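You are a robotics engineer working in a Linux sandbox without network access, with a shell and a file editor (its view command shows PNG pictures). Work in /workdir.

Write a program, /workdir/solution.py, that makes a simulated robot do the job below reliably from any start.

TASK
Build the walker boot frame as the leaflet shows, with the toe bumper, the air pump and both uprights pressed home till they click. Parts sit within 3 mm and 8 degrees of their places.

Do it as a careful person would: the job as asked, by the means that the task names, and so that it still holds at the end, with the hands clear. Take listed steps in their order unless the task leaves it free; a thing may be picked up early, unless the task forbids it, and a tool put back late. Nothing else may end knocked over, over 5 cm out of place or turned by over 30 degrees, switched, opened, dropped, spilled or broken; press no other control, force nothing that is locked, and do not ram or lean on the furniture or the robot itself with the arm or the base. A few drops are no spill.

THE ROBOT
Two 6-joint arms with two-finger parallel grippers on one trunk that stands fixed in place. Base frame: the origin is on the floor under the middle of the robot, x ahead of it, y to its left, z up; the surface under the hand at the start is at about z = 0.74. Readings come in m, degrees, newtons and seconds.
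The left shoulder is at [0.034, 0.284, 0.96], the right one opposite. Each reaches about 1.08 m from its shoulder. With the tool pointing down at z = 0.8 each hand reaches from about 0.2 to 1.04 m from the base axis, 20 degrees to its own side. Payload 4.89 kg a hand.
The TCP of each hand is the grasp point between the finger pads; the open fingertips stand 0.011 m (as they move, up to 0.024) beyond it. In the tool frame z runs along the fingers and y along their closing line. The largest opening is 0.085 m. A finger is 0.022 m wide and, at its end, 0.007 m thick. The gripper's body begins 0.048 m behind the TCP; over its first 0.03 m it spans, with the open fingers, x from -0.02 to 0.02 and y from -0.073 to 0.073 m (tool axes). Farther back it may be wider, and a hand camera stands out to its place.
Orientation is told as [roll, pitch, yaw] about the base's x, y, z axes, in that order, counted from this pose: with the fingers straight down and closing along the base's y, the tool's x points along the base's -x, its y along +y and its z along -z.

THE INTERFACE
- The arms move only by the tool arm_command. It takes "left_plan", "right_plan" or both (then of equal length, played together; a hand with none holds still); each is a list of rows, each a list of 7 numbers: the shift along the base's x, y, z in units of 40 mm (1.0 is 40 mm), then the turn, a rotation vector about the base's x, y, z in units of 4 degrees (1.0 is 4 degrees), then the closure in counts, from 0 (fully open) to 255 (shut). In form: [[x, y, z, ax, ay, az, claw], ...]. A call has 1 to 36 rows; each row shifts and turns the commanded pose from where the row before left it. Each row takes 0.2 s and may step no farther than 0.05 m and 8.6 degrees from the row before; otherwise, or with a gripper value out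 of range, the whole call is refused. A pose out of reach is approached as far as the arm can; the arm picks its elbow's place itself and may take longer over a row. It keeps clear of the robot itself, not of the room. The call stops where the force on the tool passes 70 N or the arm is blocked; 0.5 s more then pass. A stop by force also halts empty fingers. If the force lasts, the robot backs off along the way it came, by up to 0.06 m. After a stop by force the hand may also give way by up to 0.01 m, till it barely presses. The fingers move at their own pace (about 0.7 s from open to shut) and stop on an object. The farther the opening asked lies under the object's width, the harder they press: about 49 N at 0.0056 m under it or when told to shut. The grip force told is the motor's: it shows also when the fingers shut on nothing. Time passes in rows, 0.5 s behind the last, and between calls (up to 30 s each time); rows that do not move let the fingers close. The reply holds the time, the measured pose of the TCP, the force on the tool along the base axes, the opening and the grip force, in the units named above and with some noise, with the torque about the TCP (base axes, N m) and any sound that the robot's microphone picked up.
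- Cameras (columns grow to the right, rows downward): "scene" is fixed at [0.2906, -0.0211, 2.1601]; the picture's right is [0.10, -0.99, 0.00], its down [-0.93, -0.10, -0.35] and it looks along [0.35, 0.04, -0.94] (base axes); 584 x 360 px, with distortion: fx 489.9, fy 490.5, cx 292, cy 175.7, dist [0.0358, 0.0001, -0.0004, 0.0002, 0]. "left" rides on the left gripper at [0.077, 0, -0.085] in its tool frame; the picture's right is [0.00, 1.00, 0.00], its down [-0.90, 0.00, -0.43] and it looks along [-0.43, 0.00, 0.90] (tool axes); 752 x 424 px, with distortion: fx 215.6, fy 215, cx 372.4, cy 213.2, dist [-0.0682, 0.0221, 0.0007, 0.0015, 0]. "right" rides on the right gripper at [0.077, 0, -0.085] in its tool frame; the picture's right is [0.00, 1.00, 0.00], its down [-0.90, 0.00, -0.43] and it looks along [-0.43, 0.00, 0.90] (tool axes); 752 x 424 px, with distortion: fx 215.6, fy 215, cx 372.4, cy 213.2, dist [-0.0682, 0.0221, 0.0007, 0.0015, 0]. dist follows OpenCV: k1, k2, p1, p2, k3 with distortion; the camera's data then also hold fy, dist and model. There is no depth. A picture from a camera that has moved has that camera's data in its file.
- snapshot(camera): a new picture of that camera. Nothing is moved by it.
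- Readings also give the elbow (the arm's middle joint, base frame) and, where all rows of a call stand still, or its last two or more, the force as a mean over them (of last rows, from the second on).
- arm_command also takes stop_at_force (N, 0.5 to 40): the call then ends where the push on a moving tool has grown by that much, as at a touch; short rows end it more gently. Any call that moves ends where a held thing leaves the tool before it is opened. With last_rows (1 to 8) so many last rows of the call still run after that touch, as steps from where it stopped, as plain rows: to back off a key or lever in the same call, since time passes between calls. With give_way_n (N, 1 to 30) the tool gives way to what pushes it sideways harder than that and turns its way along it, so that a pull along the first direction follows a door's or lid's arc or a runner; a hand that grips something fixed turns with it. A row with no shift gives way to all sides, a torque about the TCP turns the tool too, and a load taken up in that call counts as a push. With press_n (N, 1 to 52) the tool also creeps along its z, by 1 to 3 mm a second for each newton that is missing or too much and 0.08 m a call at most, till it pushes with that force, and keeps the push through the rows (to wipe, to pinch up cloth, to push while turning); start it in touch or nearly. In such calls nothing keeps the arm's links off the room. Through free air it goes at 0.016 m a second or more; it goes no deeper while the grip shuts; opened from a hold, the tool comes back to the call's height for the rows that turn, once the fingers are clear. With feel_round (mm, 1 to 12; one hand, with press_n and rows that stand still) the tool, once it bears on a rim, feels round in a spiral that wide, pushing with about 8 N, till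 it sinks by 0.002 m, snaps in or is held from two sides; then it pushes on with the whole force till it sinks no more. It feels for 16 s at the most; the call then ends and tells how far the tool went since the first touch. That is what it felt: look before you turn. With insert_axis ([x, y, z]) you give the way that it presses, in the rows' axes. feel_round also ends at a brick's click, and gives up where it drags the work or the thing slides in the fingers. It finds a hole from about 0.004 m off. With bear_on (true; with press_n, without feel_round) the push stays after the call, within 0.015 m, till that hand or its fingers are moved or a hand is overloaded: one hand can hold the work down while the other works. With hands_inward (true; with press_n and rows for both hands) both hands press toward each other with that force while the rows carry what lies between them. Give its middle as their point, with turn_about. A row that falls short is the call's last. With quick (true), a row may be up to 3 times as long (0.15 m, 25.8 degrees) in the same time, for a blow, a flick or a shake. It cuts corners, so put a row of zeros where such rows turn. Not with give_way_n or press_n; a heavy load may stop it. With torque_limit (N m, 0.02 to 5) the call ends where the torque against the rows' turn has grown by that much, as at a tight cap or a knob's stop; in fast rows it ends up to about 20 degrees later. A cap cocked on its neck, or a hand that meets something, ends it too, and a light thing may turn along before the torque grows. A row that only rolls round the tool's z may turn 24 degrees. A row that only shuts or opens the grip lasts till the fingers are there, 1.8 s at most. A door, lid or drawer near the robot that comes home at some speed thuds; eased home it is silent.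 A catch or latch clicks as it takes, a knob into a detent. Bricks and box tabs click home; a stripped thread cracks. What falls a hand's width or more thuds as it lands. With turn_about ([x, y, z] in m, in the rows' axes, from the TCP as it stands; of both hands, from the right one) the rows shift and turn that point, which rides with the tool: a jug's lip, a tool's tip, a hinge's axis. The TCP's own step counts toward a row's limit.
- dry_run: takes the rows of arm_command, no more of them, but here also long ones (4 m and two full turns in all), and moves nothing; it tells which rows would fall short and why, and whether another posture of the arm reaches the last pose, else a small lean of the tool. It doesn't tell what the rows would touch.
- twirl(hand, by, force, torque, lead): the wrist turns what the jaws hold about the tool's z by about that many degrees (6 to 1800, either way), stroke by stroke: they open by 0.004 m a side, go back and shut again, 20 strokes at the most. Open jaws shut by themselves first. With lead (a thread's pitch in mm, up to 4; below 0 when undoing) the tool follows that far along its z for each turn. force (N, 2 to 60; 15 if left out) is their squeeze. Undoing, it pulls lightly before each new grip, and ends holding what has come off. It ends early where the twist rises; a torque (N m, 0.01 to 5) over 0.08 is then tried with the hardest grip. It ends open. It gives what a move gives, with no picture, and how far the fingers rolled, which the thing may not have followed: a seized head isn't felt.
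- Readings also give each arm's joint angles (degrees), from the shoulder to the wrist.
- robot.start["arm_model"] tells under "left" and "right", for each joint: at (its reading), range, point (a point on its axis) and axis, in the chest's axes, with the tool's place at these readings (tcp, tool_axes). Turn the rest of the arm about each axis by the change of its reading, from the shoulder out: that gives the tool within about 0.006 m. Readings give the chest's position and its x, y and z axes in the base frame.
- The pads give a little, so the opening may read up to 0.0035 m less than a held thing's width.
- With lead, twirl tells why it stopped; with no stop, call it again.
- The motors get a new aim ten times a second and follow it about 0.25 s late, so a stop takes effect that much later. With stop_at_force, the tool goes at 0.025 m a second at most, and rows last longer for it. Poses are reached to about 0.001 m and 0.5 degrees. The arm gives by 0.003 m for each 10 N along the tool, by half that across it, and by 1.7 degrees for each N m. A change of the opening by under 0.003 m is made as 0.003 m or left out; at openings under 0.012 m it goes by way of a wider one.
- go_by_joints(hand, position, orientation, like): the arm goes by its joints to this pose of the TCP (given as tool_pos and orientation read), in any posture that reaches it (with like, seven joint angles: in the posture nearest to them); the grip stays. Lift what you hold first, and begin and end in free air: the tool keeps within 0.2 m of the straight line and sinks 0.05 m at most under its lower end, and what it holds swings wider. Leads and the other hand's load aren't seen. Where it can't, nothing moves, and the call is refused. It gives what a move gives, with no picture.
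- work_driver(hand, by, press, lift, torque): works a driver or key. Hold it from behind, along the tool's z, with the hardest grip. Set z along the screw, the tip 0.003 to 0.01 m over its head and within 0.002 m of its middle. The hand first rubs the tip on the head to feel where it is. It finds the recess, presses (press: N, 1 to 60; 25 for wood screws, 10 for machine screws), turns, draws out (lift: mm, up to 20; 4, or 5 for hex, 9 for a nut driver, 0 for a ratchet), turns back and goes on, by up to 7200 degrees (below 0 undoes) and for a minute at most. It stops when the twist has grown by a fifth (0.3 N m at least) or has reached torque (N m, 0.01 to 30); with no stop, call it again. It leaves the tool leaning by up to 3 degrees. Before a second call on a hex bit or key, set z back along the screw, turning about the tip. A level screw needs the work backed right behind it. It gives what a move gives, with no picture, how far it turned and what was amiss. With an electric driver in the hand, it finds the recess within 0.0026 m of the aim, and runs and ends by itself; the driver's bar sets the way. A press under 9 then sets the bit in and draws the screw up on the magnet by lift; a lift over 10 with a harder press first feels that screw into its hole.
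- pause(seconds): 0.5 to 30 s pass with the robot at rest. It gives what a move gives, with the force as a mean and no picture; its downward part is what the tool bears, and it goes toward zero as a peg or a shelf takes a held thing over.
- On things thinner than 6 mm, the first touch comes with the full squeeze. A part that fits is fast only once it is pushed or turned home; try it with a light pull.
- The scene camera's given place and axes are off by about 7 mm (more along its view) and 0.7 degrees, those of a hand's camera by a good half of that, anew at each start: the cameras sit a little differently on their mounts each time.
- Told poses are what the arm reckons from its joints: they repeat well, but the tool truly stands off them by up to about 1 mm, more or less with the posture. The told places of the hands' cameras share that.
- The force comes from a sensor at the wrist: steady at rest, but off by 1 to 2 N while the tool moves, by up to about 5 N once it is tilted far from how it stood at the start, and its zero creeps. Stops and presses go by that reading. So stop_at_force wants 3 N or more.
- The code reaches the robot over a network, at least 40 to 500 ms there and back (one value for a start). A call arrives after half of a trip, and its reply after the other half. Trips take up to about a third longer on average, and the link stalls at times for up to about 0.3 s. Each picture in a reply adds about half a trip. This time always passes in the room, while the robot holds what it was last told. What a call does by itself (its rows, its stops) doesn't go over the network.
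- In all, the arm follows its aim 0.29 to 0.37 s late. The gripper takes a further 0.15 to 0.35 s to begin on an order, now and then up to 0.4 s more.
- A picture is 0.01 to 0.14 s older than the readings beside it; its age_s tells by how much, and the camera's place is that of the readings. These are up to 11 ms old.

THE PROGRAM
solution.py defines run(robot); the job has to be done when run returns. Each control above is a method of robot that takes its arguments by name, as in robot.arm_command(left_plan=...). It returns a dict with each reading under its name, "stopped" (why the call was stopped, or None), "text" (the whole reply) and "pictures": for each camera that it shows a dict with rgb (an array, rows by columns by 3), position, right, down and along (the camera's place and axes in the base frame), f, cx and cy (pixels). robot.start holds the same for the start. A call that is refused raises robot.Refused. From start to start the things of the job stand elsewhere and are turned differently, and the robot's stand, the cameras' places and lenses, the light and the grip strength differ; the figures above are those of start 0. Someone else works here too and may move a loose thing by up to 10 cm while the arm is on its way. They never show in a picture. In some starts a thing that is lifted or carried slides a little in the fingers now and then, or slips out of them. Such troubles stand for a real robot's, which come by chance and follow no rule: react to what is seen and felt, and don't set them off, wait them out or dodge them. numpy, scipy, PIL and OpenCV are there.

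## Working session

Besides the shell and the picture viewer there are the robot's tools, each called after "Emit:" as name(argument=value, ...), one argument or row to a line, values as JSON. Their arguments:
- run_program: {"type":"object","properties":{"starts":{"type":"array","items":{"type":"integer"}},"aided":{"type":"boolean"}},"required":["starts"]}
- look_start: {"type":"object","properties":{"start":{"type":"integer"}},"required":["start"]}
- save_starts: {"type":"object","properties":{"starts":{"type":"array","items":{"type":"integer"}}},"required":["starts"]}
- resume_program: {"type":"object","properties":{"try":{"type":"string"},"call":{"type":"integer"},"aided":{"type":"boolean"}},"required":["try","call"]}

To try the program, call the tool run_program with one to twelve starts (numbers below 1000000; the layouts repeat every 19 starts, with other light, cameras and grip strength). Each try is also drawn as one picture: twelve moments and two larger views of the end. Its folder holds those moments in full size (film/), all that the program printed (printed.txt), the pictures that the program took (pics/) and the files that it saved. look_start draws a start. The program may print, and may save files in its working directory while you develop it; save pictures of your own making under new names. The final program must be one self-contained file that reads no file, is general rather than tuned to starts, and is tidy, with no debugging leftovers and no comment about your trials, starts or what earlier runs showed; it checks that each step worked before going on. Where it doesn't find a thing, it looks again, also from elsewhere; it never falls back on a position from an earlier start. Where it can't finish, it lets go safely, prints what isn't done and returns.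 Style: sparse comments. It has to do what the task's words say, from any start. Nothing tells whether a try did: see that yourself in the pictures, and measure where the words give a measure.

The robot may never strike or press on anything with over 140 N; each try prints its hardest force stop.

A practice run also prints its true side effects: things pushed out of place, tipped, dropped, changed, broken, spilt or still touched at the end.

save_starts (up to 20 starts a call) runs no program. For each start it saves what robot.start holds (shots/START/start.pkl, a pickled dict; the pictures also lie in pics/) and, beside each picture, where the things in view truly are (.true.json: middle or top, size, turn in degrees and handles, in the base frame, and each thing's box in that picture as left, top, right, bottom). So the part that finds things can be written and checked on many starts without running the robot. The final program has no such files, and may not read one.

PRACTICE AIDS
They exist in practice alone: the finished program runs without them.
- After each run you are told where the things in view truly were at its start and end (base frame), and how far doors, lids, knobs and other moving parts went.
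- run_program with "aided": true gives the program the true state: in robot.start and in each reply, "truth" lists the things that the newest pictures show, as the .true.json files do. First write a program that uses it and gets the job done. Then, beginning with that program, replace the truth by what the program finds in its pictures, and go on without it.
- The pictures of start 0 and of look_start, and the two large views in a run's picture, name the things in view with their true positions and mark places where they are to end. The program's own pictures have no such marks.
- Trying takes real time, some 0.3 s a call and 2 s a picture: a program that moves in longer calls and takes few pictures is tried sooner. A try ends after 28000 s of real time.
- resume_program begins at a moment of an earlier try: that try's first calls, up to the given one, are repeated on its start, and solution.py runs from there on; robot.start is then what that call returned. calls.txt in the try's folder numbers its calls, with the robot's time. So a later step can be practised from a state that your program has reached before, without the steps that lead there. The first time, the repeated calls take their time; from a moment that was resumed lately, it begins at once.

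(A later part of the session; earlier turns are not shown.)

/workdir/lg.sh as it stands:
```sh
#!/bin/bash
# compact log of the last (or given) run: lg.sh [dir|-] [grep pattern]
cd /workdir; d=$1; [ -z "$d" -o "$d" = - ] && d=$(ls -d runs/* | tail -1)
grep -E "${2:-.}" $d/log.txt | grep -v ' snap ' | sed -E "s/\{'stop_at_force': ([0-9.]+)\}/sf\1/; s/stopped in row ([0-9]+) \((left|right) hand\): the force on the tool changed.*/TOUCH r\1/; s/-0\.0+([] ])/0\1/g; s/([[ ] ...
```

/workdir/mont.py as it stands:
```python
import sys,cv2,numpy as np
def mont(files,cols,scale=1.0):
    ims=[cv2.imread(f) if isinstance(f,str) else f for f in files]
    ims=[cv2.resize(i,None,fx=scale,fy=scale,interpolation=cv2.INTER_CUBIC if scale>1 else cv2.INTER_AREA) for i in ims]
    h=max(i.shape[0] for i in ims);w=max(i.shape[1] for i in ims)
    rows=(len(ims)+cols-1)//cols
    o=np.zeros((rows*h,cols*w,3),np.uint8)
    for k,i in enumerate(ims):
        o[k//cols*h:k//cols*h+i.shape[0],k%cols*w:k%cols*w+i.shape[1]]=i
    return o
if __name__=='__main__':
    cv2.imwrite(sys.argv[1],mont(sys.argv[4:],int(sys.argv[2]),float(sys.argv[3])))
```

```bash
cd /workdir && cat src/e_parts.py src/f_scene.py
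```

```text
# ---------------------------------------------------------------- how each part is handled

class Hold:
    """A way to grip a part: the tool's pose in the part's frame, the fingertips 'deep' beyond the point 'at'."""

    def __init__(self, at, side, lean, width, deep=0.0, spare=6.0, squeeze=8.0):
        self.tool = hand_pose(at, side, lean) @ shift(z=deep - fingertip(width))
        self.width, self.open, self.shut = width, min(width + 2 * spare, FULL_OPEN), width - squeeze


def above(z, lean):
    """The height of the fingertips' middle that puts their lower corner at z."""
    return z + 11 * abs(np.sin(np.radians(lean)))


class Part:
    """A thing on the table. It has a pose where it lies, a grip while it is held, and a seat on the shell.

    holds      grips from which it can be fitted, the best first
    spares     further grips, good for moving it elsewhere
    alike      turns that leave it looking the same
    entry      the height over its seat at which it meets the shell
    play       how far it may be off, along and across the shell, and still go in
    shoulder   the height over its seat of a step that it has to pass
    clicks     whether it is pressed home
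    steady_at  where along the shell the other hand holds that down meanwhile
    soft       the width under which it squashes in a grip"""

    def __init__(self, name, shape, seat=None, level=0.0, holds=(), spares=(), alike=(), entry=0.0, play=(0.5, 0.5),
                 shoulder=None, clicks=False, steady_at=None, soft=0.0):
        self.name, self.shape, self.seat, self.level = name, shape, seat, level
        self.holds, self.spares, self.alike = list(holds), list(spares), [np.eye(4), *alike]
        self.entry, self.play, self.shoulder = entry, play, shoulder
        self.clicks, self.steady_at, self.soft = clicks, steady_at, soft
        self.rest = shift(z=TABLE + level)
        self.pose = self.grip = self.hold = None
        self.placed = False

    @property
    def middle(self):
        return carry(self.pose, self.shape.middle)

    def around(self, distance):
        return self.middle[:2] + [[-distance], [distance]]

    def settled(self):
        """Its pose, freed of any rise or tilt against the way it rests."""
        spin = self.pose[:3, :3] @ self.rest[:3, :3].T
        lying = turn(Z, heading([spin[0, 0] + spin[1, 1], spin[1, 0] - spin[0, 1]])) @ self.rest
        return shift(*(self.middle - carry(lying, self.shape.middle))[:2]) @ lying


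def foam(name, shape, bottom, x, width, squeeze, level=0.0):
    """Foam is held lightly, as its holes narrow in a grip."""
    def holds(stances):
        return [Hold((x, 0, above(2.2, lean)), side, lean, width, 0, 5, squeeze) for side, lean in stances]

    return Part(name, shape, shift(PEG_X, 0, bottom), level, holds([(180, 0), (180, 7), (180, 14)]),
                holds((side, lean) for lean in (0, 12, -12, 24, -24) for side in (180, 0)),
                entry=PEG_TOP - bottom, play=(0.8, 0.8), soft=58.3)


def insole():
    return foam("insole", insole_shape(), INSIDE, 94, 58.5, 4, level=18)


def wedges():
    kinds = [("green", 119.1, 88), ("yellow", 92.2, 50), ("red", 66.1, 26)]
    return [foam(f"{colour} wedge", wedge_shape(colour, end), INSIDE + 8 + 9 * k, x, 58, 3)
            for k, (colour, end, x) in enumerate(kinds)]


def pump():
    holds = [Hold((0, 0, 21), side, lean, 36, 12, 9) for lean in (15, 25, 35, 45) for side in (180, 210)]
    return Part("pump", pump_shape(), shift(NIPPLE_X, 0, BOSS_TOP), holds=holds,
                alike=[turn(Z, angle) for angle in range(15, 360, 15)], entry=NIPPLE_TOP - BOSS_TOP,
                play=(0.6, 0.6), clicks=True, steady_at=42, soft=37.3)


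def bumper():
    def holds(side):
        return [Hold((0, 0, above(12, lean)), side, lean, 30.4) for lean in (10, 20, 30, 40)]

    return Part("bumper", bumper_shape(), shift(TONGUE_X + 3.5, 0, INSIDE), holds=holds(-90), spares=holds(90),
                entry=TONGUE_TOP - INSIDE, clicks=True, steady_at=-48)


def on_uprights(name, shape, seat, **details):
    return [Part(f"{side} {name}", shape, shift(SOCKET_X, y, SOCKET_FOOT) @ seat, **details)
            for side, y in (("far", SOCKET_Y), ("near", -SOCKET_Y))]


def uprights():
    holds = [Hold((x, 0, above(-11, lean)), 180, lean, 38) for lean in (-45, -37, -29) for x in (115, 130)]
    spares = [Hold((108, 0, above(-1.2, lean)), side, lean, 38) for lean in (0, 15) for side in (180, 0)]
    return on_uprights("upright", upright_shape(), frame(np.c_[Z, -X, -Y]), level=21, holds=holds, spares=spares,
                       alike=[turn(X, 180)], entry=SOCKET_TOP - SOCKET_FOOT, play=(2.5, 0.45), clicks=True)


def sleeves(name, shape, step, shoulder=None):
    """Guides and tips are taken from the heel's side, so that the upright passes between the fingers."""
    length = shape.size[0] + 0.8
    holds = [Hold((x, 0, above(2.5, lean)), 180, lean, 16) for lean in (40, 46, 34) for x in (-2, -9)]
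    spares = [Hold((0, 0, above(4, lean)), side, lean, width, spare=spare)
              for spare in (6, 3.5) for lean in (0, 15, 30, 42) for side, width in ((180, 16), (90, length))]
    return on_uprights(name, shape, shift(z=step), holds=holds, spares=spares, alike=[turn(Z, 180)],
                       entry=215 - step, play=(2.5, 0.45), shoulder=shoulder)


# ---------------------------------------------------------------- keeping track of the things

ROOM = [box((600, 1300), (-700, 700), (600, TABLE)), box((1115, 1300), (380, 700), (600, 870)),
        box((1240, 1300), (-700, 700), (600, 1300))]
UNSEEN = [box((600, 1300), (-700, 700), (600, 840)), box((1060, 1300), (-700, 700), (600, 1000))]
SURVEY = {"left": [(790, 410), (960, 300), (900, 70), (730, 150)], "right": [(770, -310), (940, -260), (760, -80)]}
PARK = {"left": hand_pose((560, 480, 1000), 180), "right": hand_pose((560, -480, 1000), 180)}
OVERHEAD = [(180, lean) for lean in (0, 10, 20, 30, 40)]
ROUGHLY, LOOSELY, CLOSELY = (5, 5, 4, 0.5, 0.5, 5), (4, 4, 0.8, 0.2, 0.2, 4), (1.5, 1.5, 0.6, 0.15, 0.15, 1.5)


class Scene:
    """The robot and what it knows of the table."""

    def __init__(self, robot):
        self.robot, self.reply = robot, robot.start
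        self.left, self.right = self.arms = Arm(self, "left"), Arm(self, "right")
        self.shell = Part("shell", shell_shape())
        self.leaflet = Part("leaflet", leaflet_shape())
        self.board = Part("board", board_shape())
        self.insole, self.pump, self.bumper, self.uprights = insole(), pump(), bumper(), uprights()
        self.foams = [self.insole, *wedges()]
        self.guides = (sleeves("wide guide", guide_shape("black", 75, 39.2), 85, shoulder=65)
                       + sleeves("narrow guide", guide_shape("blue", 69, 33.2), 150))
        self.tips = sleeves("tip", tip_shape(), 199)
        self.steps = [*self.foams, self.pump, self.bumper, *self.uprights, *self.guides, *self.tips]
        self.sleeves = self.guides + self.tips
        self.parts = [self.shell, self.leaflet, *self.steps, self.board]
        self.surveyed = False
        self.clicks = 0

    def other(self, arm):
        return self.right if arm is self.left else self.left

    def where(self, part):
        return self.shell.pose @ part.seat if part.placed else part.pose

    def boxes(self, *without):
        """Boxes round the things that are known and not held."""
        things = [part for part in self.parts if part.pose is not None and part.grip is None and part not in without]
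        return np.concatenate([np.empty((0, 4, 4))] + [self.where(part) @ part.shape.boxes for part in things])

    def obstacles(self, arm, *without):
        other = self.other(arm)
        return np.concatenate([ROOM + UNSEEN * (not self.surveyed), self.boxes(*without), other.body(other.joints)])

    def travel(self, arm, goal, *without):
        arm.travel(goal, self.obstacles(arm, *without))

    def park(self, arm):
        if apart(arm.tool, PARK[arm.name])[0] > 5:
            self.travel(arm, PARK[arm.name])

    def look(self, arm):
        """A picture in which the other arm counts as blocking the sight."""
        view, other = arm.look(), self.other(arm)
        view.fingers = np.concatenate([view.fingers, other.body(other.joints)])
        return view

    def look_at(self, arm, target, distance=300, stances=OVERHEAD):
        """A view of the target from the first stance that is free, or None."""
        obstacles = self.obstacles(arm)
        for side, lean in stances:
            goal = viewpoint(target, distance, side, lean)
            joints = arm.solve(goal)
            if joints is not None and gap(arm.body(joints), obstacles) > 12:
                arm.travel(goal, obstacles)
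                return self.look(arm)
        return None

    def survey(self, arm):
        self.park(self.other(arm))
        views = [self.look_at(arm, np.array([*target, TABLE])) for target in SURVEY[arm.name]]
        return [view for view in views if view]

    def find(self, part, views, corners=WORKTOP, spread=LOOSELY):
        """Searches the views for the part and notes its pose. Says whether it was there."""
        blockers = self.boxes(*self.parts) if part is self.board else self.boxes(part)
        taken = self.boxes(part, self.board)
        best, least = None, 1.05 if part in (self.leaflet, self.board) else 1.2
        for view in views:
            for score, pose in spot(view, part.shape, part.rest, blockers, corners)[:3]:
                if score + 1 > least:
                    fit = adjust(Fit(part.shape, pose, spread, blockers), [view])
                    merit = (score + fit.support) * min(1, 0.7 + fit.seen / 100)
                    if merit > least and (part is self.board or gap(fit.pose @ part.shape.boxes, taken) > -4):
                        best, least = fit.pose, merit
        if best is not None:
            part.pose = best
        return best is not None

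    def locate(self, part, near):
        """Searches for the part from above a place, then from all over the table."""
        places = [*SURVEY["left"], *SURVEY["right"]]
        for place in [np.clip(near[:2], *WORKTOP), *sorted(places, key=lambda place: norm(place - near[:2]))]:
            arm = min(self.arms, key=lambda arm: (bool(arm.held), norm(arm.pivots[0, :2] - place)))
            self.park(self.other(arm))
            view = self.look_at(arm, np.array([*place, TABLE]))
            if view and self.find(part, [view], np.add(place, [[-220], [220]])):
                return
        raise Trouble(f"the {part.name} was not found")

    def calibrate(self, arm):
        """Finds the camera's errors by viewing the insole from all round."""
        shape, target = self.insole.shape, self.insole.middle
        guesses = {}
        for side, lean, distance in [(180, 20, 190), (100, 0, 250), (60, -25, 170), (0, -30, 200), (-80, 0, 170),
                                     (-120, 20, 230)]:
            view = self.look_at(arm, target, distance, [(side, lean), (side + 20, lean), (side, lean - 15)])
            if view and self.find(self.insole, [view], self.insole.around(30), ROUGHLY):
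                guesses[view] = self.insole.pose
        if len(guesses) < 4:
            return False
        fit = Fit(shape, self.insole.settled(), (8, 8, 0.7, 0.2, 0.2, 3), self.boxes(*self.parts))
        adjust(fit, list(guesses), (2, 3, 1.5, 1.5), arm.lens, guesses)
        self.insole.pose = fit.pose
        return fit.support > 0.75

    def take_stock(self):
        views = [view for arm in self.arms for view in self.survey(arm)]
        for part in self.parts:
            if not self.find(part, views, spread=ROUGHLY):
                self.locate(part, WORKTOP.mean(0))
        self.surveyed = True
        for arm in self.arms[::-1]:
            for _ in range(3):
                self.park(self.other(arm))
                if self.calibrate(arm):
                    break
                arm.lens.errors = np.zeros(10)
                self.locate(self.insole, self.insole.middle)
            else:
                raise Trouble(f"the {arm.name} camera could not be checked against the insole")
        for part in self.parts:
            if part is not self.insole and not self.find(part, views, part.around(25)):
                self.locate(part, part.middle)
        if self.board.pose[:3, 0] @ (self.insole.middle - self.board.middle) < 0:
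            self.board.pose = self.board.pose @ turn(Z, 180)
```

```bash
cd /workdir && cat src/g_job.py
```

```text
# ---------------------------------------------------------------- the work

IN_HAND = (1.5, 1, 0.8, 0.4, 1.5, 0.6, 0.02)
AT_SEAT = (1.5, 1.5, 0.4, 0.1, 0.1, 0.4)


class Job(Scene):

    def fits(self, arm, pose, hold, margin, *without, rise=50):
        """Whether the arm can come down to the pose and keep 'margin' from the things beside its fingers."""
        joints = arm.solve(pose)
        if joints is None or arm.solve(shift(z=rise) @ pose) is None:
            return False
        body = arm.body(joints, hold.open, loaded=False)
        beside = np.concatenate([ROOM[1:], self.boxes(self.board, *without)])
        return gap(body, np.concatenate([ROOM[:1], self.board.pose @ self.board.shape.boxes])) > -1 and \
            gap(body, beside) > margin

    def fitting_holds(self, part):
        """The arms and holds with which the part can be brought down to its seat."""
        seat = self.shell.pose @ part.seat
        lift = part.entry if part in self.foams else 0
        return [(arm, hold) for hold in part.holds for arm in self.arms
                if self.fits(arm, shift(z=lift) @ seat @ hold.tool, hold, 1, part, rise=part.entry - lift + 32)]

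    def way_to_take(self, part, pose, options, margin):
        for (arm, hold), alike in itertools.product(options, part.alike):
            if self.fits(arm, pose @ alike @ hold.tool, hold, margin, part):
                return arm, hold, pose @ alike
        return None

    def places(self, part):
        """Free places to put a part down, each with the way it would rest there."""
        flat = [carry(self.board.pose, (x, 0, 0))[:2] for x in (-10, 15, -35)]
        spots = [(place, shift(z=TABLE + 8)) for place in flat]
        table = grid([[680, -400], [950, 480]], 45, TABLE).reshape(-1, 3)[:, :2]
        spots += [(place, shift(z=TABLE)) for place in sorted(table, key=lambda p: norm(p - part.middle[:2]))]
        others = self.boxes(part, self.board)
        for (place, rest), yaw in itertools.product(spots, (-90, -110, -70, -135)):
            pose = shift(*place) @ turn(Z, yaw) @ shift(*-part.shape.middle[:2]) @ rest
            boxes = pose @ part.shape.boxes
            if gap(boxes, others) > 20 and gap(shift(z=1.5) @ boxes, self.board.pose @ self.board.shape.boxes) > 0:
                yield pose, rest

    def relay(self, part, options):
        """Moves the part to a place from which it can be taken for fitting."""
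        for margin in (6, 1.5):
            ways = [(arm, hold, part.pose @ alike) for hold in part.spares + part.holds for arm in self.arms
                    for alike in part.alike if self.fits(arm, part.pose @ alike @ hold.tool, hold, margin, part)]
            for place, rest in self.places(part) if ways else ():
                if not self.way_to_take(part, place, options, 6):
                    continue
                for (arm, hold, pose), alike in itertools.product(ways, part.alike):
                    if self.fits(arm, place @ alike @ hold.tool, hold, 6, part):
                        part.pose = pose
                        self.pick(arm, part, hold)
                        return self.put_down(arm, place @ alike, rest)
        raise Trouble(f"there is no way to take the {part.name}")

    def fetch(self, part):
        """Takes the part with a hold that suits its seat. Returns the arm that holds it."""
        for arm in self.arms:
            if arm.held is part:
                return arm
        options = self.fitting_holds(part)
        if not options:
            raise Trouble(f"the seat of the {part.name} is out of reach")
        for _ in range(3):
            way = self.way_to_take(part, part.pose, options, 6) or self.way_to_take(part, part.pose, options, 2.5)
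            if way:
                arm, hold, part.pose = way
                self.pick(arm, part, hold)
                return arm
            self.relay(part, options)
        raise Trouble(f"the {part.name} could not be taken")

    def carried(self):
        return [arm.tool @ arm.held.grip @ arm.held.shape.boxes for arm in self.arms if arm.held]

    def refit(self, part, views, spread=CLOSELY, pivot=None):
        blockers = np.concatenate([self.boxes(part), *self.carried()])
        fit = adjust(Fit(part.shape, part.settled(), spread, blockers, pivot), views)
        if fit.support < 0.45:
            raise Trouble(f"the {part.name} is not where it was")
        part.pose = fit.pose

    def check_grip(self, arm, view):
        part = arm.held
        squash = min(1.0, arm.opening / part.soft) if part.soft else 1.0
        fit = Fit(part.shape, view.tool @ part.grip, IN_HAND, self.boxes(), view.tool @ shift(z=12), squash)
        adjust(fit, [view])
        if fit.support < 0.45:
            raise Trouble(f"the {part.name} has left its place in the fingers")
        part.grip = inv(view.tool) @ fit.pose

    def pick(self, arm, part, hold):
        self.park(self.other(arm))
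        arm.claw = counts(hold.open)
        self.travel(arm, shift(z=50) @ part.pose @ hold.tool)
        views = [self.look(arm)]
        self.refit(part, views, LOOSELY)
        if arm.move(shift(z=12) @ part.settled() @ hold.tool, stop_at_force=5):
            raise Trouble(f"something is in the way of the {part.name}")
        views.append(self.look(arm))
        self.refit(part, views)
        arm.move(part.pose @ hold.tool, stop_at_force=5)
        arm.jaws(hold.shut)
        miss = inv(arm.tool) @ part.pose @ hold.tool
        part.grip, part.hold, arm.held = shift(miss[0, 3], 0, miss[2, 3]) @ inv(hold.tool), hold, part
        if part is not self.shell:
            arm.step(25 * Z)
            self.check_grip(arm, self.look(arm))

    def release(self, arm, opening):
        part = arm.held
        part.pose, part.grip, arm.held = arm.tool @ part.grip, None, None
        arm.jaws(opening)

    def put_down(self, arm, place, rest):
        part = arm.held
        self.travel(arm, shift(z=25) @ place @ inv(part.grip))
        self.check_grip(arm, self.look(arm))
        arm.move(shift(z=-3) @ place @ inv(part.grip), stop_at_force=3.5)
        self.release(arm, part.hold.open)
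        part.rest = rest
        arm.step(45 * Z)

    def workable(self, pose, margin):
        """Whether every step could be done with the shell at this pose."""
        actual, todo = self.shell.pose, [part for part in self.steps if not part.placed]
        self.shell.pose = pose
        try:
            for part in todo:
                options = self.fitting_holds(part)
                if not options or part in self.uprights and not self.way_to_take(part, part.pose, options, margin):
                    return False
                arm, hold = options[0]
                if part.steady_at and self.steadying_pose(arm, part, pose @ part.seat @ hold.tool) is None:
                    return False
                part.placed = True
            return True
        finally:
            self.shell.pose = actual
            for part in todo:
                part.placed = False

    def shell_place(self):
        """A pose for the shell in which the arms reach all its seats, and to which the way is free."""
        shell, others = self.shell, self.boxes(self.shell)
        start = shell.settled()
        offsets = itertools.product(range(-20, 21, 10), range(-60, 61, 15), (0, 4, -4))
        poses = [shift(895 + x, 80 + y, TABLE) @ turn(Z, -78 + yaw)
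                 for x, y, yaw in sorted(offsets, key=lambda by: norm(np.multiply(by, (1, 0.5, 3))))]
        for margin, pose in itertools.product((8, 4), poses):
            rooms = [gap(stepped(start, share * stride(start, pose)) @ shell.shape.boxes, others)
                     for share in np.linspace(0, 1, 7)]
            if rooms[-1] > margin and min(rooms) > min(margin, rooms[0] - 1) and self.workable(pose, margin):
                return pose
        raise Trouble("there is no place for the shell")

    def draw_shell(self):
        arm, shell, goal = self.left, self.shell, self.shell_place()
        hold = Hold((SOCKET_X, -SOCKET_Y, 73), 180, 0, 18.9, spare=10)
        self.pick(arm, shell, hold)
        arm.step(3 * Z)
        arm.move(shift(z=3) @ goal @ inv(shell.grip), pace=12)
        arm.step(-3 * Z)
        self.release(arm, hold.open)
        shell.pose = goal
        arm.step(55 * Z)
        self.refit(shell, [self.look(arm)], LOOSELY)

    def steadying_pose(self, arm, part, tool):
        """Where the other hand can hold the shell down while this one works at the given pose."""
        helper = self.other(arm)
        busy = np.concatenate([arm.body(arm.solve(shift(z=z) @ tool), 55) for z in (0, part.entry + 30)])
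        top, end = (INSIDE + 8, 0) if part.steady_at > 0 else (INSIDE + 34, 180)
        for lean, side in itertools.product((0, 10, 20, 30, 40), (0, 30, 60, 90)):
            hold = Hold((part.steady_at, 0, above(top, lean)), end + side * (1 if end else -1), lean, 0)
            pose = self.shell.pose @ hold.tool
            joints = helper.solve(pose)
            if joints is not None and helper.solve(shift(z=25) @ pose) is not None:
                body = helper.body(joints, 0)
                if gap(body, busy) > 15 and gap(shift(z=4) @ body, self.boxes(part)) > 1:
                    return pose
        return None

    def steady(self, arm, part):
        """The other hand comes to rest on the shell, so that this does not rock while the part is pressed in."""
        pose = self.steadying_pose(arm, part, self.shell.pose @ part.seat @ inv(part.grip))
        if pose is None:
            raise Trouble("no hand can hold the shell down")
        self.touch(self.other(arm), pose)
        self.other(arm).bear(12)

    def touch(self, arm, pose):
        arm.claw = counts(0)
        self.travel(arm, shift(z=25) @ pose)
        arm.tare()
        arm.move(shift(z=-6) @ pose, stop_at_force=4)

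    def post(self, part):
        return self.uprights[int(part.seat[1, 3] < 0)]

    def fit_post(self, part, view, spread):
        """How the upright under the part stands off its reckoned pose, as a fit."""
        post = self.post(part)
        stand = self.where(post)
        blockers = np.concatenate([self.boxes(post), *self.carried()])
        return adjust(Fit(post.shape, stand, spread, blockers, stand @ shift(x=200)), [view])

    def aim(self, arm, part):
        """Hovers over the seat and measures it and the held part in the same pictures. Returns the seat's pose."""
        views = []
        for height in (32, 13 if part in self.sleeves else 7):
            arm.move(shift(z=part.entry + height) @ self.shell.pose @ part.seat @ inv(part.grip))
            views.append(self.look(arm))
            self.check_grip(arm, views[-1])
            self.refit(self.shell, views, AT_SEAT, self.shell.pose @ part.seat)
        seat = self.shell.pose @ part.seat
        if part in self.sleeves:
            self.aim_from_aside(arm, part)
            fit = self.fit_post(part, views[-1], (0.1, 0.1, 0.7, 0.03, 0.2, 0.03))
            seat = fit.pose @ inv(fit.first) @ seat
        return seat

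    def aim_from_aside(self, arm, part):
        """The holding hand sees an upright edge on; the other one sees how the part stands along its width."""
        top, facing = carry(self.where(self.post(part)), 215 * X), heading(-self.shell.pose[:3, 1])
        stances = [(facing + side, lean) for side in (20, 35, 5) for lean in (35, 25, 45)]
        view = self.look_at(self.other(arm), top, 240, stances)
        if view is None:
            return
        view.fingers = np.concatenate([view.tool @ finger_boxes(self.other(arm).opening),
                                       arm.tool @ finger_boxes(arm.opening)])
        post = self.fit_post(part, view, (2, 2, 1, 0.03, 0.03, 0.4))
        seen = post.pose @ inv(post.first) @ arm.tool
        fit = adjust(Fit(part.shape, seen @ part.grip, (2, 0.05, 2, 0.03, 0.1, 0.03), self.boxes(), seen), [view])
        if min(post.support, fit.support) > 0.5:
            part.grip = inv(seen) @ fit.pose

    def slide_in(self, arm, part, seat):
        """Lowers the held part to its seat. Returns the height over the seat at which it stops."""
        upright = seat @ inv(part.seat)
        force = 8 if part.clicks else 3.5

        def tool(offset, z):
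            return upright @ shift(*offset, z) @ part.seat @ inv(part.grip)

        def place():
            return (arm.tool[:3, 3] - tool((0, 0), 0)[:3, 3]) @ upright[:3, :3]

        def feel_past(level, play, doubt):
            """Where the part catches on an edge, tries the likeliest offset that is not yet ruled out."""
            offsets = grid([[-3, -3], [3.05, 3.05]], 0.1, 0)[..., :2]
            chance = np.exp(-0.5 * ((offsets / doubt) ** 2).sum(2))
            for _ in range(10):
                odds = cv2.GaussianBlur(chance, (0, 0), 3)
                offset = offsets[np.unravel_index(odds.argmax(), odds.shape)]
                arm.move(tool(offset, level + 3), stop_at_force=force)
                arm.move(tool(offset, level - 9), stop_at_force=force)
                if place()[2] < level - 3.5:
                    return offset
                chance[(abs(offsets - place()[:2]) < play).all(2)] *= 0.1
            raise Trouble(f"the {part.name} does not go on")

        arm.tare()
        offset = feel_past(part.entry, part.play, 0.8)
        if part.shoulder:
            offset = feel_past(part.shoulder, (0.45, 9), (0.7, 0.01))
        arm.move(tool(offset, -3), stop_at_force=force)
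        return place()[2]

    def press_home(self, arm, most=56):
        """Presses harder and harder until something clicks. Says whether it did."""
        for _ in range(16):
            if self.clicks >= self.clicks_due or arm.force[2] > most:
                break
            arm.lean_on(arm.force[2] + 10)
        arm.bear(0)
        return self.clicks >= self.clicks_due

    def secure(self, post):
        """Presses an upright home again that has come out of its catch."""
        top = self.where(post) @ shift(x=215 + 4 * self.tips[self.uprights.index(post)].placed)
        for arm, lean in itertools.product(self.arms, (0, 10, 20, 30)):
            pose = hand_pose(top[:3, 3], heading(-self.shell.pose[:3, 1]), lean) @ shift(z=-fingertip(0))
            if arm.solve(pose) is not None and arm.solve(shift(z=25) @ pose) is not None:
                self.park(self.other(arm))
                self.touch(arm, pose)
                self.press_home(arm)
                arm.step(25 * Z)
                return

    def fit_part(self, part):
        arm = self.fetch(part)
        helper = self.other(arm)
        self.travel(arm, shift(z=part.entry + 32) @ self.shell.pose @ part.seat @ inv(part.grip))
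        if part.steady_at:
            self.steady(arm, part)
        self.clicks_due = self.clicks + part.clicks
        height = self.slide_in(arm, part, self.aim(arm, part))
        if part.steady_at:
            helper.bear(28)
        if part.clicks and not self.press_home(arm):
            raise Trouble(f"the {part.name} did not click")
        self.release(arm, part.hold.width + 4 if part in self.foams else part.hold.open)
        part.placed = True
        arm.step(-45 * arm.tool[:3, 2])
        if part.steady_at:
            helper.step(50 * Z)
        if self.clicks < self.clicks_due:
            self.secure(self.post(part))

    def recover(self, part):
        """Lifts the hands clear and looks for the shell and the part anew."""
        for arm in self.arms:
            arm.step(30 * Z)
        near = self.where(part)[:3, 3]
        for arm in self.arms:
            if arm.held:
                try:
                    self.check_grip(arm, self.look(arm))
                except Trouble:
                    near = arm.tool[:3, 3]
                    self.release(arm, part.hold.open)
                    part.pose = None
        if part.grip is None:
            self.locate(part, near)

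    def build(self):
        self.take_stock()
        self.draw_shell()
        for part in self.steps:
            self.persist(part)

    def persist(self, part):
        for _ in range(4):
            try:
                return self.fit_part(part)
            except Trouble as trouble:
                print(f"Trying again: {trouble}.")
                self.recover(part)
        raise Trouble(f"the {part.name} could not be fitted")

    def finish(self):
        for arm in self.arms:
            self.park(arm)
```

```bash
cd /workdir && cat harness.py off.py fv.py; ls runs | tail -12; ls shots; ls shots/0 shots/0/pics
```

```text
"""Dev harness: logs calls and fits, checkpoints the job for resume_program."""
import os, sys, pickle, time, glob, traceback
import numpy as np
import lib
from lib import *
np.set_printoptions(precision=2, suppress=True, linewidth=200)
LOG=None; REC=[]; CALLS=[0]; JOB=[None]; PIC=[0]
def log(*a):
    print(*a,file=LOG,flush=True)
def f(v,n=1): return '['+' '.join(f'{x:.{n}f}' for x in np.ravel(v))+']'
def pp(P): return f(P[:3,3])+f(Rotation.from_matrix(P[:3,:3]).as_euler('xyz',degrees=True))
def short(t):
    if not t: return ''
    return 'TOUCH' if 'changed by as much' in t else 'LEFT-TOOL' if 'left the tool' in t else t
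def oth(r,h):
    F=r[('right' if h=='left' else 'left')+'_force']
    return 'other'+f(F,0) if norm(F)>7 else ''
class Spy:
    def __init__(s,r): s.r=r; s.start=r.start; s.Refused=r.Refused; s.truth={}
    def __getattr__(s,name):
        fn=getattr(s.r,name)
        def call(**k):
            CALLS[0]+=1
            r=fn(**k)
            if name=='snapshot':
                PIC[0]+=1
                for p in r['pictures'].values(): p['n']=CALLS[0]
                if r.get('truth'): s.truth=r['truth']
                log(f'#{CALLS[0]} snap {k["camera"]}'); return r
            o={a:b for a,b in k.items() if 'plan' not in a}
            for h in('left','right'):
                if h+'_plan' in k or name=='pause':
                    R=np.array(k.get(h+'_plan',[[0]*7]))
                    extra={a:b for a,b in r.items() if a not in s.start and 'mean' not in a and a!='truth' and 'allow' not in a and 'stopped in' not in a and 'so far' not in a}
                    log(f'#{CALLS[0]} t{r["t"]:.1f} {h[0].upper()} n{len(R)} {f(R[:,:3].sum(0)*40)}{f(R[:,3:6].sum(0)*4,0)} c{int(R[-1,6])} {o or ""} -> {f(np.array(r[h+"_tool_pos"])*1000)} F{f(r[h+"_force"])} T{f(r[h+"_torque"],2)} w{r[h+"_grip_width"]*1000:.1f} g{r[h+"_grasp_force"]:.0f} {short(r["stopped"])} {extra or ""} {oth(r,h)}')
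            return r
        return call
_adjust=lib.adjust
def name_of(shape):
    j=JOB[0]
    for p in (j.parts if j else []):
        if p.shape is shape: return p.name
    return 'insole%.2f'%(shape.size[1]/92) if shape.colour=='navy' else '?'
def spy_adjust(fits,views,*a,**k):
    r=_adjust(fits,views,*a,**k)
    caller=sys._getframe(1).f_code.co_name
    if caller not in('find','<listcomp>'): record(caller.replace('check_',''),[fits],views)
    return r
def record(caller,fits,views):
    if 1:
        for t in fits:
            log(f'   fit[{caller}] {name_of(t.shape)} v{[v.picture.get("n") for v in views]} sup{t.support:.2f} n{t.seen} tinge{views[-1].tinge(t.shape,t.drawn(t.change),t.blockers):.2f} d{f(t.change,2)} {pp(t.pose)}')
            for v in views:
                REC.append(dict(n=v.picture.get('n'),name=name_of(t.shape),pose=t.drawn(t.change),rigid=t.pose,squash=t.squash,first=t.first,spread=t.spread,pivot=t.pivot,blockers=t.blockers,errors=v.lens.errors.copy(),tints=list(v.lens.tints[-9:]),fingers=v.fingers,caller=caller,meta={a:b for a,b in v.picture.items() if a!='rgb'}))
lib.adjust=spy_adjust
lib.print=lambda *a: (log('!!',*a),print(*a))
_find=lib.Scene.find
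def spy_find(self,part,views,*a,**k):
    ok=_find(self,part,views,*a,**k)
    log(f'   find {part.name} v{[v.picture.get("n") for v in views]} {pp(part.pose) if ok else None}')
    return ok
lib.Scene.find=spy_find
def spy(name,show=lambda r:r):
    fn=getattr(lib.Job,name,None)
    if fn is None: return
    def w(self,*a,**k):
        t=time.process_time(); tag=' '.join(x.name if hasattr(x,'name') else pp(x.tool) if isinstance(x,Hold) else '' for x in a)
        log('>>',name,tag); r=fn(self,*a,**k)
        if show: log('<<',name,show(r))
        return r
    setattr(lib.Job,name,w)
for n in('pick','relay','steady','aim','aim_from_aside','fit_part','put_down','recover','secure','locate'): spy(n,None)
spy('shell_place',pp); spy('slide_in'); spy('press_home')
def key(r): return '%.2f_%.4f_%.4f'%(r['t'],r['left_tool_pos'][0],r['right_tool_pos'][1])
def save(job,label):
    if label: job.left.send(np.zeros((1,6)))
    S=dict(reply={a:b for a,b in job.reply.items() if a!='pictures'},start=job.first,calls=CALLS[0],parts=[{a:b for a,b in vars(p).items() if a in('pose','grip','placed','rest','hold')} for p in job.parts],
      arms=[dict(errors=a.lens.errors,tints=a.lens.tints,bias=a.bias,claw=a.claw,held=job.parts.index(a.held) if a.held else None) for a in job.arms],
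      rest={a:b for a,b in vars(job).items() if isinstance(b,(bool,float,int,np.ndarray))})
    if not label: return pickle.dump(S,open('crash.pkl','wb'))
    os.makedirs('/workdir/ckpt',exist_ok=True)
    pickle.dump(S,open('/workdir/ckpt/'+key(job.reply)+'.pkl','wb'))
    log(f'== checkpoint {label} call {CALLS[0]}'); print(f'ckpt {label}: {CALLS[0]}')
def begin(robot,cls):
    global LOG
    LOG=open('log.txt','w'); spy=Spy(robot); CALLS[0]=0; REC.clear()
    if robot.start['t']>0:
        k=np.array(key(robot.start).split('_'),float)
        fn=max((n for n in glob.glob('/workdir/ckpt/*.pkl') if (abs(np.array(n[14:-4].split('_'),float)-k)<[.35,.002,.002]).all()),key=os.path.getmtime)
        S=pickle.load(open(fn,'rb')); spy.start=S['start']; job=cls(spy); job.reply=robot.start; CALLS[0]=S['calls']
        for p,d in zip(job.parts,S['parts']): vars(p).update(d)
        for a,d in zip(job.arms,S['arms']):
            a.lens.errors,a.lens.tints,a.bias,a.claw=d['errors'],d['tints'],d['bias'],d['claw']; a.held=job.parts[d['held']] if d['held'] is not None else None
        vars(job).update(S['rest'])
    else: job=cls(spy)
    job.first={a:b for a,b in spy.start.items()}; JOB[0]=job
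    return job
def session(robot,cls,fn):
    job=begin(robot,cls); t=time.process_time()
    try: fn(job)
    except Exception: log(traceback.format_exc()); print(traceback.format_exc()[-120:]); save(job,'')
    pickle.dump(REC,open('fits.pkl','wb')); log('cpu',time.process_time()-t)
"""Offline Job from a checkpoint."""
import pickle,glob,os,numpy as np,lib
from lib import *
np.set_printoptions(precision=1,suppress=True,linewidth=200)
def load(fn=None,t=None):
    fs=sorted(glob.glob('/workdir/ckpt/*.pkl'),key=os.path.getmtime)
    if t is not None: fs=[f for f in fs if abs(float(f[14:].split('_')[0])-t)<1]
    S=pickle.load(open(fn or fs[-1],'rb'))
    class R: start=S['start']
    j=Job(R); j.reply=S.get('reply',j.reply)
    for p,d in zip(j.parts,S['parts']): vars(p).update(d)
    for a,d in zip(j.arms,S['arms']):
        a.lens.errors,a.lens.tints,a.bias,a.claw=d['errors'],d['tints'],d['bias'],d['claw']; a.held=j.parts[d['held']] if d['held'] is not None else None
    vars(j).update(S['rest']); return j
import json
def layout(n):
    """Job with true poses of saved start n."""
    class R: start=pickle.load(open(f'/workdir/shots/{n}/start.pkl','rb'))
    j=Job(R); j.surveyed=True; T={}
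    for f in glob.glob(f'/workdir/shots/{n}/pics/*.true.json'):
        d=json.load(open(f)); d=d if isinstance(d,list) else d.get('things') or list(d.values())[0]
        for t in d: T[t['name'],tuple(np.round(t['centre'],3))]=t
    for t in T.values():
        k=[k for k in('shell','insole','green','yellow','red','tip','upright','wide','narrow','bumper','pump','board','leaflet') if k in t['name']]
        if not k: continue
        k=k[0]; c=np.array(t['centre'])*1000
        p=[p for p in j.parts if k in p.name and p.pose is None]
        if not p: continue
        p=p[0]; s=p.shape
        if k=='upright': p.pose=shift(*c)@turn(Z,t['yaw']+90)@shift(-107.5)
        elif k=='leaflet': p.pose=shift(c[0],c[1],740)@turn(Z,t['yaw'])@shift(0,-84)
        else: p.pose=shift(c[0],c[1],758 if k=='insole' else 740)@turn(Z,t['yaw'])@shift(-s.middle[0]*(k in('insole','green','yellow','red')))
    return j
"""fv.py [run|-] size cols n[:name][:raw|full] ...  -> v/a.png with fit overlays"""
import sys,pickle,glob,re,cv2,numpy as np
from lib import *
from mont import mont
import lib
class R: start=pickle.load(open('/workdir/shots/0/start.pkl','rb'))
J=getattr(lib,'Job',Scene)(R); SH={p.name:p.shape for p in J.parts}
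def rundir(a): return sorted(glob.glob('/workdir/runs/*'))[-1] if a=='-' else glob.glob('/workdir/runs/'+a+('*' if '_' not in a else ''))[0]
def load(d):
    snaps=[int(l.split()[0][1:]) for l in open(d+'/log.txt') if re.match(r'#\d+ snap',l)]
    files=[f for f in sorted(glob.glob(d+'/pics/*.png'),key=lambda f:int(f.split('/')[-1].split('_')[0])) if not f.split('/')[-1].startswith('000')]
    files=files[len(files)-len(snaps):]
    return dict(zip(snaps,files)),pickle.load(open(d+'/fits.pkl','rb'))
def view(files,r):
    L=Lens(); L.errors=r['errors']; L.tints=list(r['tints'])
    v=View(dict(r['meta'],rgb=cv2.imread(files[r['n']])[:,:,::-1]),L,finger_boxes(85)); v.fingers=r['fingers']; return v
def draw(v,recs,size,raw=False,full=False,pad=14):
    U=np.vstack([v.project(carry(r['pose'],SH[r['name']].points)) for r in recs])
    lo=np.clip(U.min(0)-pad,0,[740,412]).astype(int);hi=np.clip(U.max(0)+pad,lo+10,[752,424]).astype(int)
    if full: lo,hi=np.array([150,0]),np.array([600,424])
    k=size/max(hi-lo)
    im=cv2.resize(np.ascontiguousarray(v.picture['rgb'][lo[1]:hi[1],lo[0]:hi[0],::-1]),None,fx=k,fy=k,interpolation=cv2.INTER_CUBIC)
    for r in [] if raw else recs:
        pts,px,n,w=trace(v,SH[r['name']],r['pose'],r['blockers'],1.5)
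        for u,q,ww in zip(v.project(pts),px,w):
            cv2.circle(im,tuple(np.round((u-lo+.5)*k-.5).astype(int).tolist()),1,(0,0,255) if ww<.4 or norm(u-q)>.8 else (0,255,0),-1)
    return im
if __name__=='__main__':
    d=rundir(sys.argv[1]); files,REC=load(d); ims=[]
    for a in sys.argv[4:]:
        t=a.split(':'); n=int(t[0]); names=[x for x in t[1:] if x not in('raw','full')]
        recs={r['name']:r for r in REC if r['n']==n and (not names or any(x in r['name'] for x in names))}
        if recs: im=draw(view(files,list(recs.values())[0]),list(recs.values()),int(sys.argv[2]),'raw' in t,'full' in t)
        else: im=cv2.imread(files[n]); im=cv2.resize(im,None,fx=int(sys.argv[2])/752,fy=int(sys.argv[2])/752,interpolation=cv2.INTER_AREA)
        cv2.putText(im,str(n),(2,12),0,.45,(0,255,255),1); ims.append(im)
    cv2.imwrite('/workdir/v/a.png',mont(ims,int(sys.argv[3])))
018_start0
019_start0
020_start0
021_start0
022_start0
023_start0
024_start0
025_start0
026_start0
027_start0
028_start1
028_start3
0
1
10
11
12
13
14
15
16
17
18
2
3
4
5
6
7
8
9
shots/0:
pics
start.pkl

shots/0/pics:
000_left.json
000_left.png
000_left.true.json
000_right.json
000_right.png
000_right.true.json
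000_scene.json
000_scene.png
000_scene.true.json
```

View /workdir/start0/pics/000_scene.png

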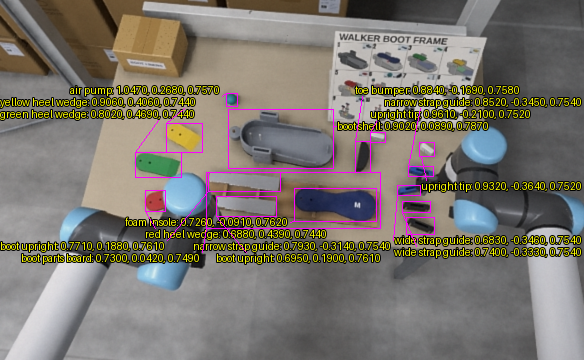

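```bash
cd /workdir && W=170 ./lg.sh runs/028_start1 '.' | awk '/>> fit_part pump/{p=1} p' | head -70; grep ' snap ' runs/028_start1/log.txt | tail -30 | tr '\n' ' '
```

```text
>> fit_part pump
>> pick left pump [-2.9 0 31.8][180.0 15.0 180.0]
#138 t217.1 L n13 [-64.5 135.8 -46.1][-10 -15 78] c93 -> [817.3 282.0 821.2] F[-0.5 -0.5 0.6] w54.3 g0 
 fit[refit] pump v[139] sup0.59 n48 tinge0.97 d[-1.49 -0.76 0.20 0 -0.02 -0.59 0] [817.7 281.2 740.2][0 0 -0.2]
#140 t219.4 L n1 [-2.2 -0.5 -37.5] c93 sf5 -> [815.2 281.3 784.0] F[-0.4 -0.2 1.2] w54.3 g0 
 fit[refit] pump v[139, 141] sup0.59 n91 tinge0.96 d[0.30 0.10 -0.34 0.01 -0.02 0.03 0] [818.0 281.3 739.7][0 0 -0.2]
#142 t220.7 L n1 [0 0.3 -12.5] c93 sf5 -> [815.2 281.7 771.5] F[-0.3 -0.1 0.2] w54.3 g0 
#143 t222.9 L n3 [0 0.0 0] c171 -> [815.2 281.7 772.0] F[-0.5 -0.3 0.7] w32.8 g27 
#144 t223.8 L n1 [0 0.0 25.0] c171 -> [814.8 281.3 796.1] F[-0.1 -0.1 -0.1] w32.8 g26 
 fit[grip] pump v[145] sup0.74 n42 tinge0.93 d[-1.03 0.24 0.78 0.08 -0.31 0 -0.02] [818.5 281.6 763.4][0.1 -0.2 0]
#146 t227.4 L n14 [50.8 -54.1 80.9][-2 2 -79] c171 -> [866.2 227.5 877.9] F[-1.1 -0.6 -0.3] w32.8 g26 
>> steady left pump
#147 t232.2 R n20 [339.6 515.0 -170.0][4 -9 41] c255 -> [898.4 34.7 830.0] F[-0.9 -0.6 0.1] w0.0 g40 
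#148 t234.3 R n1 [0.6 -0.4 -30.4] c255 sf4 -> [899.3 33.9 804.5] F[-0.7 -0.4 2.2] w0.0 g39 TOUCH 
#149 t235.2 R n1 [0.3 0.3 -4.4] c255 -> [899.2 33.7 803.5] F[-4.2 -2.1 8.1] w0.0 g39 
#150 t236.1 R n1 [-0.6 -0.2 -1.6] c255 -> [899.1 33.6 803.3] F[-2.7 -1.0 10.3] w0.0 g38 
>> aim left pump
#151 t236.9 L n1 [-0.1 -0.5 -0.8] c171 -> [865.6 227.4 877.1] F[-1.5 -1.1 -0.3] w32.8 g26 other[-2 -1 10]
 fit[grip] pump v[152] sup0.45 n42 tinge0.93 d[0.03 -0.13 -0.14 -0.02 0.06 0.07 -0.01] [866.1 223.2 844.2][0.4 0.2 -78.8]
 fit[refit] shell v[152] sup0.58 n56 tinge-0.06 d[-0.76 -1.07 0.27 0 -0.02 -0.12 0] [893.2 79.8 740.3][0 0 -79.0]
#153 t237.9 L n1 [-0.7 1.1 -24.9] c171 -> [864.9 228.7 851.9] F[-1.0 -0.7 -0.1] w36.1 g39 other[-2 -1 11]
 fit[grip] pump v[154] sup0.62 n42 tinge0.94 d[-0.19 -0.05 0.11 -0.01 0.50 0.01 -0.02] [865.4 224.4 818.8][0 0.4 -78.8]
 fit[refit] shell v[152, 154] sup0.37 n75 tinge0.12 d[1.39 0.45 0.12 -0.01 0.01 -0.05 0] [893.7 78.5 740.1][0 0 -79.0]
!! Trying again: the shell is not where it was.
>> recover pump
#155 t238.9 L n1 [0 0.0 30.0] c171 -> [865.0 228.0 882.3] F[-1.2 -0.8 0] w37.6 g47 other[-2 -1 10]
#156 t239.9 R n1 [0 0.0 30.0] c255 -> [899.0 33.9 827.8] F[-0.8 -0.1 -0.8] w0.0 g39 
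 fit[grip] pump v[157] sup0.46 n42 tinge0.89 d[-0.45 0.06 0.74 -0.02 0.02 -0.01 0.01] [866.2 223.3 848.3][0.1 0.4 -78.8]
>> fit_part pump
#158 t240.9 L n1 [-1.1 1.0 -4.0] c171 -> [864.7 229.1 877.9] F[-0.9 -0.7 -0.2] w37.6 g47 
>> steady left pump
#159 t241.9 R n1 [-1.5 0.9 3.4] c255 -> [897.7 35.5 831.4] F[-0.6 -0.4 -0.7] w0.0 g39 
#160 t243.9 R n1 [-0.3 -0.7 -31.3] c255 sf4 -> [897.4 34.4 804.9] F[-1.3 -0.4 -0.2] w0.0 g39 TOUCH 
#161 t244.8 R n1 [0.2 0.3 -5.1] c255 -> [897.4 34.4 803.7] F[-2.2 -0.9 5.4] w0.0 g39 
#162 t245.7 R n1 [-0.2 0 -2.6] c255 -> [897.4 34.4 803.3] F[-2.7 -1.2 8.5] w0.0 g39 
>> aim left pump
#163 t246.5 L n1 [-0.3 -0.1 -0.1] c171 -> [863.9 229.0 878.0] F[-0.5 -0.6 -0.5] w37.6 g47 other[-2 -1 8]
 fit[grip] pump v[164] sup0.43 n42 tinge0.91 d[0.31 -0.34 -0.90 -0.07 -0.10 0.04 0.01] [864.3 224.3 845.4][0.4 -0.1 -78.9]
!! Trying again: the pump has left its place in the fingers.
>> recover pump
#165 t247.5 L n1 [0 0.0 30.0] c171 -> [864.1 229.1 908.2] F[-1.8 -0.5 -0.6] w37.6 g48 other[-2 -1 8]
#166 t248.4 R n1 [0 0.0 30.0] c255 -> [897.2 33.9 827.1] F[-1.1 -0.4 -0.9] w0.0 g40 
 fit[grip] pump v[167] sup0.45 n42 tinge0.90 d[0.50 -0.19 -1.40 -0.04 0.71 0.01 0] [864.7 224.9 875.7][0.2 0.8 -78.9]
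#168 t250.3 L n3 [0 0.0 0] c93 -> [864.4 229.1 908.2] F[-0.6 -0.3 -0.3] w54.3 g0 
>> locate pump 
#169 t255.0 R n20 [-337.9 -515.1 172.4][-3 9 -41] c255 -> [559.6 -481.0 999.8] F[-0.1 -0.3 0.1] w0.0 g40 
#170 t257.9 L n11 [3.3 0.5 38.4][13 13 78] c93 -> [868.1 229.2 946.4] F[0.1 -0.8 -0.4] w54.3 g0 
 find pump v[171] [774.3 281.1 740.2]
>> fit_part pump
>> pick left pump [-2.9 0 31.8][180.0 15.0 180.0]
#172 t260.1 L n5 [-96.2 50.7 -124.4][4 -15 30] c93 -> [771.1 280.8 822.3] F[0.3 -0.5 0.3] w54.3 g0 
 fit[refit] pump v[173] sup0.82 n39 tinge0.99 d[0.47 -0.34 1.93 0.01 -0.02 -0.43 0] [774.8 280.7 741.9][0 0 29.6]
#174 t262.4 L n1 [1.4 -1.1 -38.8] c93 sf5 -> [773.0 279.1 782.9] F[0.5 -0.2 0.5] w54.3 g0 
 fit[refit] pump v[173, 175] sup0.79 n74 tinge0.97 d[-0.09 0.09 2.13 0.02 -0.01 -0.03 0] [774.7 280.8 742.1][0 0 29.6]
#176 t263.6 L n1 [-0.2 0 -9.5] c93 sf5 -> [773.0 279.1 773.5] F[0.5 -0.6 0.5] w54.3 g0 
#177 t266.1 L n3 [0 0.0 0] c171 -> [773.0 279.2 773.9] F[1.1 -1.1 0.8] w32.3 g26 
#178 t266.9 L n1 [0 0.0 25.0] c171 -> [772.4 279.5 798.1] F[0.8 -0.9 0] w32.3 g25 
 fit[grip] pump v[179] sup0.53 n42 tinge0.86 d[-1.07 0.32 0.08 0 -0.57 -0.04 0.01] [775.2 281.3 766.5][-0.1 -0.4 29.7]
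#180 t271.4 L n18 [92.1 -51.8 77.8][-7 4 -108] c171 -> [864.4 226.9 876.6] F[-1.4 -0.7 -0.2] w32.3 g26 
>> steady left pump
#181 t276.4 R n20 [338.1 515.2 -168.4][3 -9 41] c255 -> [897.9 35.1 830.8] F[-1.2 -0.9 -0.6] w0.0 g39 
#182 t278.5 R n1 [-0.5 -0.3 -30.7] c255 sf4 -> [897.4 34.2 804.7] F[-0.9 -0.4 0.6] w0.0 g39 TOUCH 
#183 t279.4 R n1 [0.4 0.4 -4.8] c255 -> [897.3 34.2 803.7] F[-4.6 -3.1 6.2] w0.0 g40 
#184 t280.2 R n1 [-0.6 -0.4 -2.2] c255 -> [897.3 34.2 803.3] F[-2.3 -1.4 9.2] w0.0 g39 
>> aim left pump
#185 t281.3 L n1 [0.4 0.5 -0.8] c171 -> [864.7 228.1 875.4] F[-1.6 -1.1 -0.9] w32.3 g26 other[-3 -1 9]
 fit[grip] pump v[186] sup0.33 n42 tinge0.86 d[0.03 -0.07 0.19 -0.02 0.02 -0.04 0.01] [864.9 224.0 843.4][-0.2 0.1 -79.0]
!! Trying again: the pump has left its place in the fingers.
>> recover pump
#187 t282.3 L n1 [0 0.0 30.0] c171 -> [864.0 227.9 905.7] F[-1.0 -1.0 -0.4] w32.3 g26 other[-2 -1 9]
#109 snap left #112 snap left #114 snap left #121 snap left #123 snap left #127 snap left #130 snap left #132 snap left #139 snap left #141 snap left #145 snap left #152 snap left #154 snap left #157 snap left #164 snap left #167 snap left #171 snap left #173 snap left #175 snap left #179 snap left #186 snap left #189 snap left #193 snap left #195 snap left #197 snap left #199 snap left #201 snap left #204 snap right #206 snap right #208 snap right 
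```

```bash
cd /workdir && python fv.py 028_start1 380 4 139 141 145 145:raw 152:pump:shell:raw 152:pump 154:raw 154 && cp v/a.png v/b.png && python fv.py 028_start1 700 2 152:full:raw 154:full
```

```text
(no output)
```

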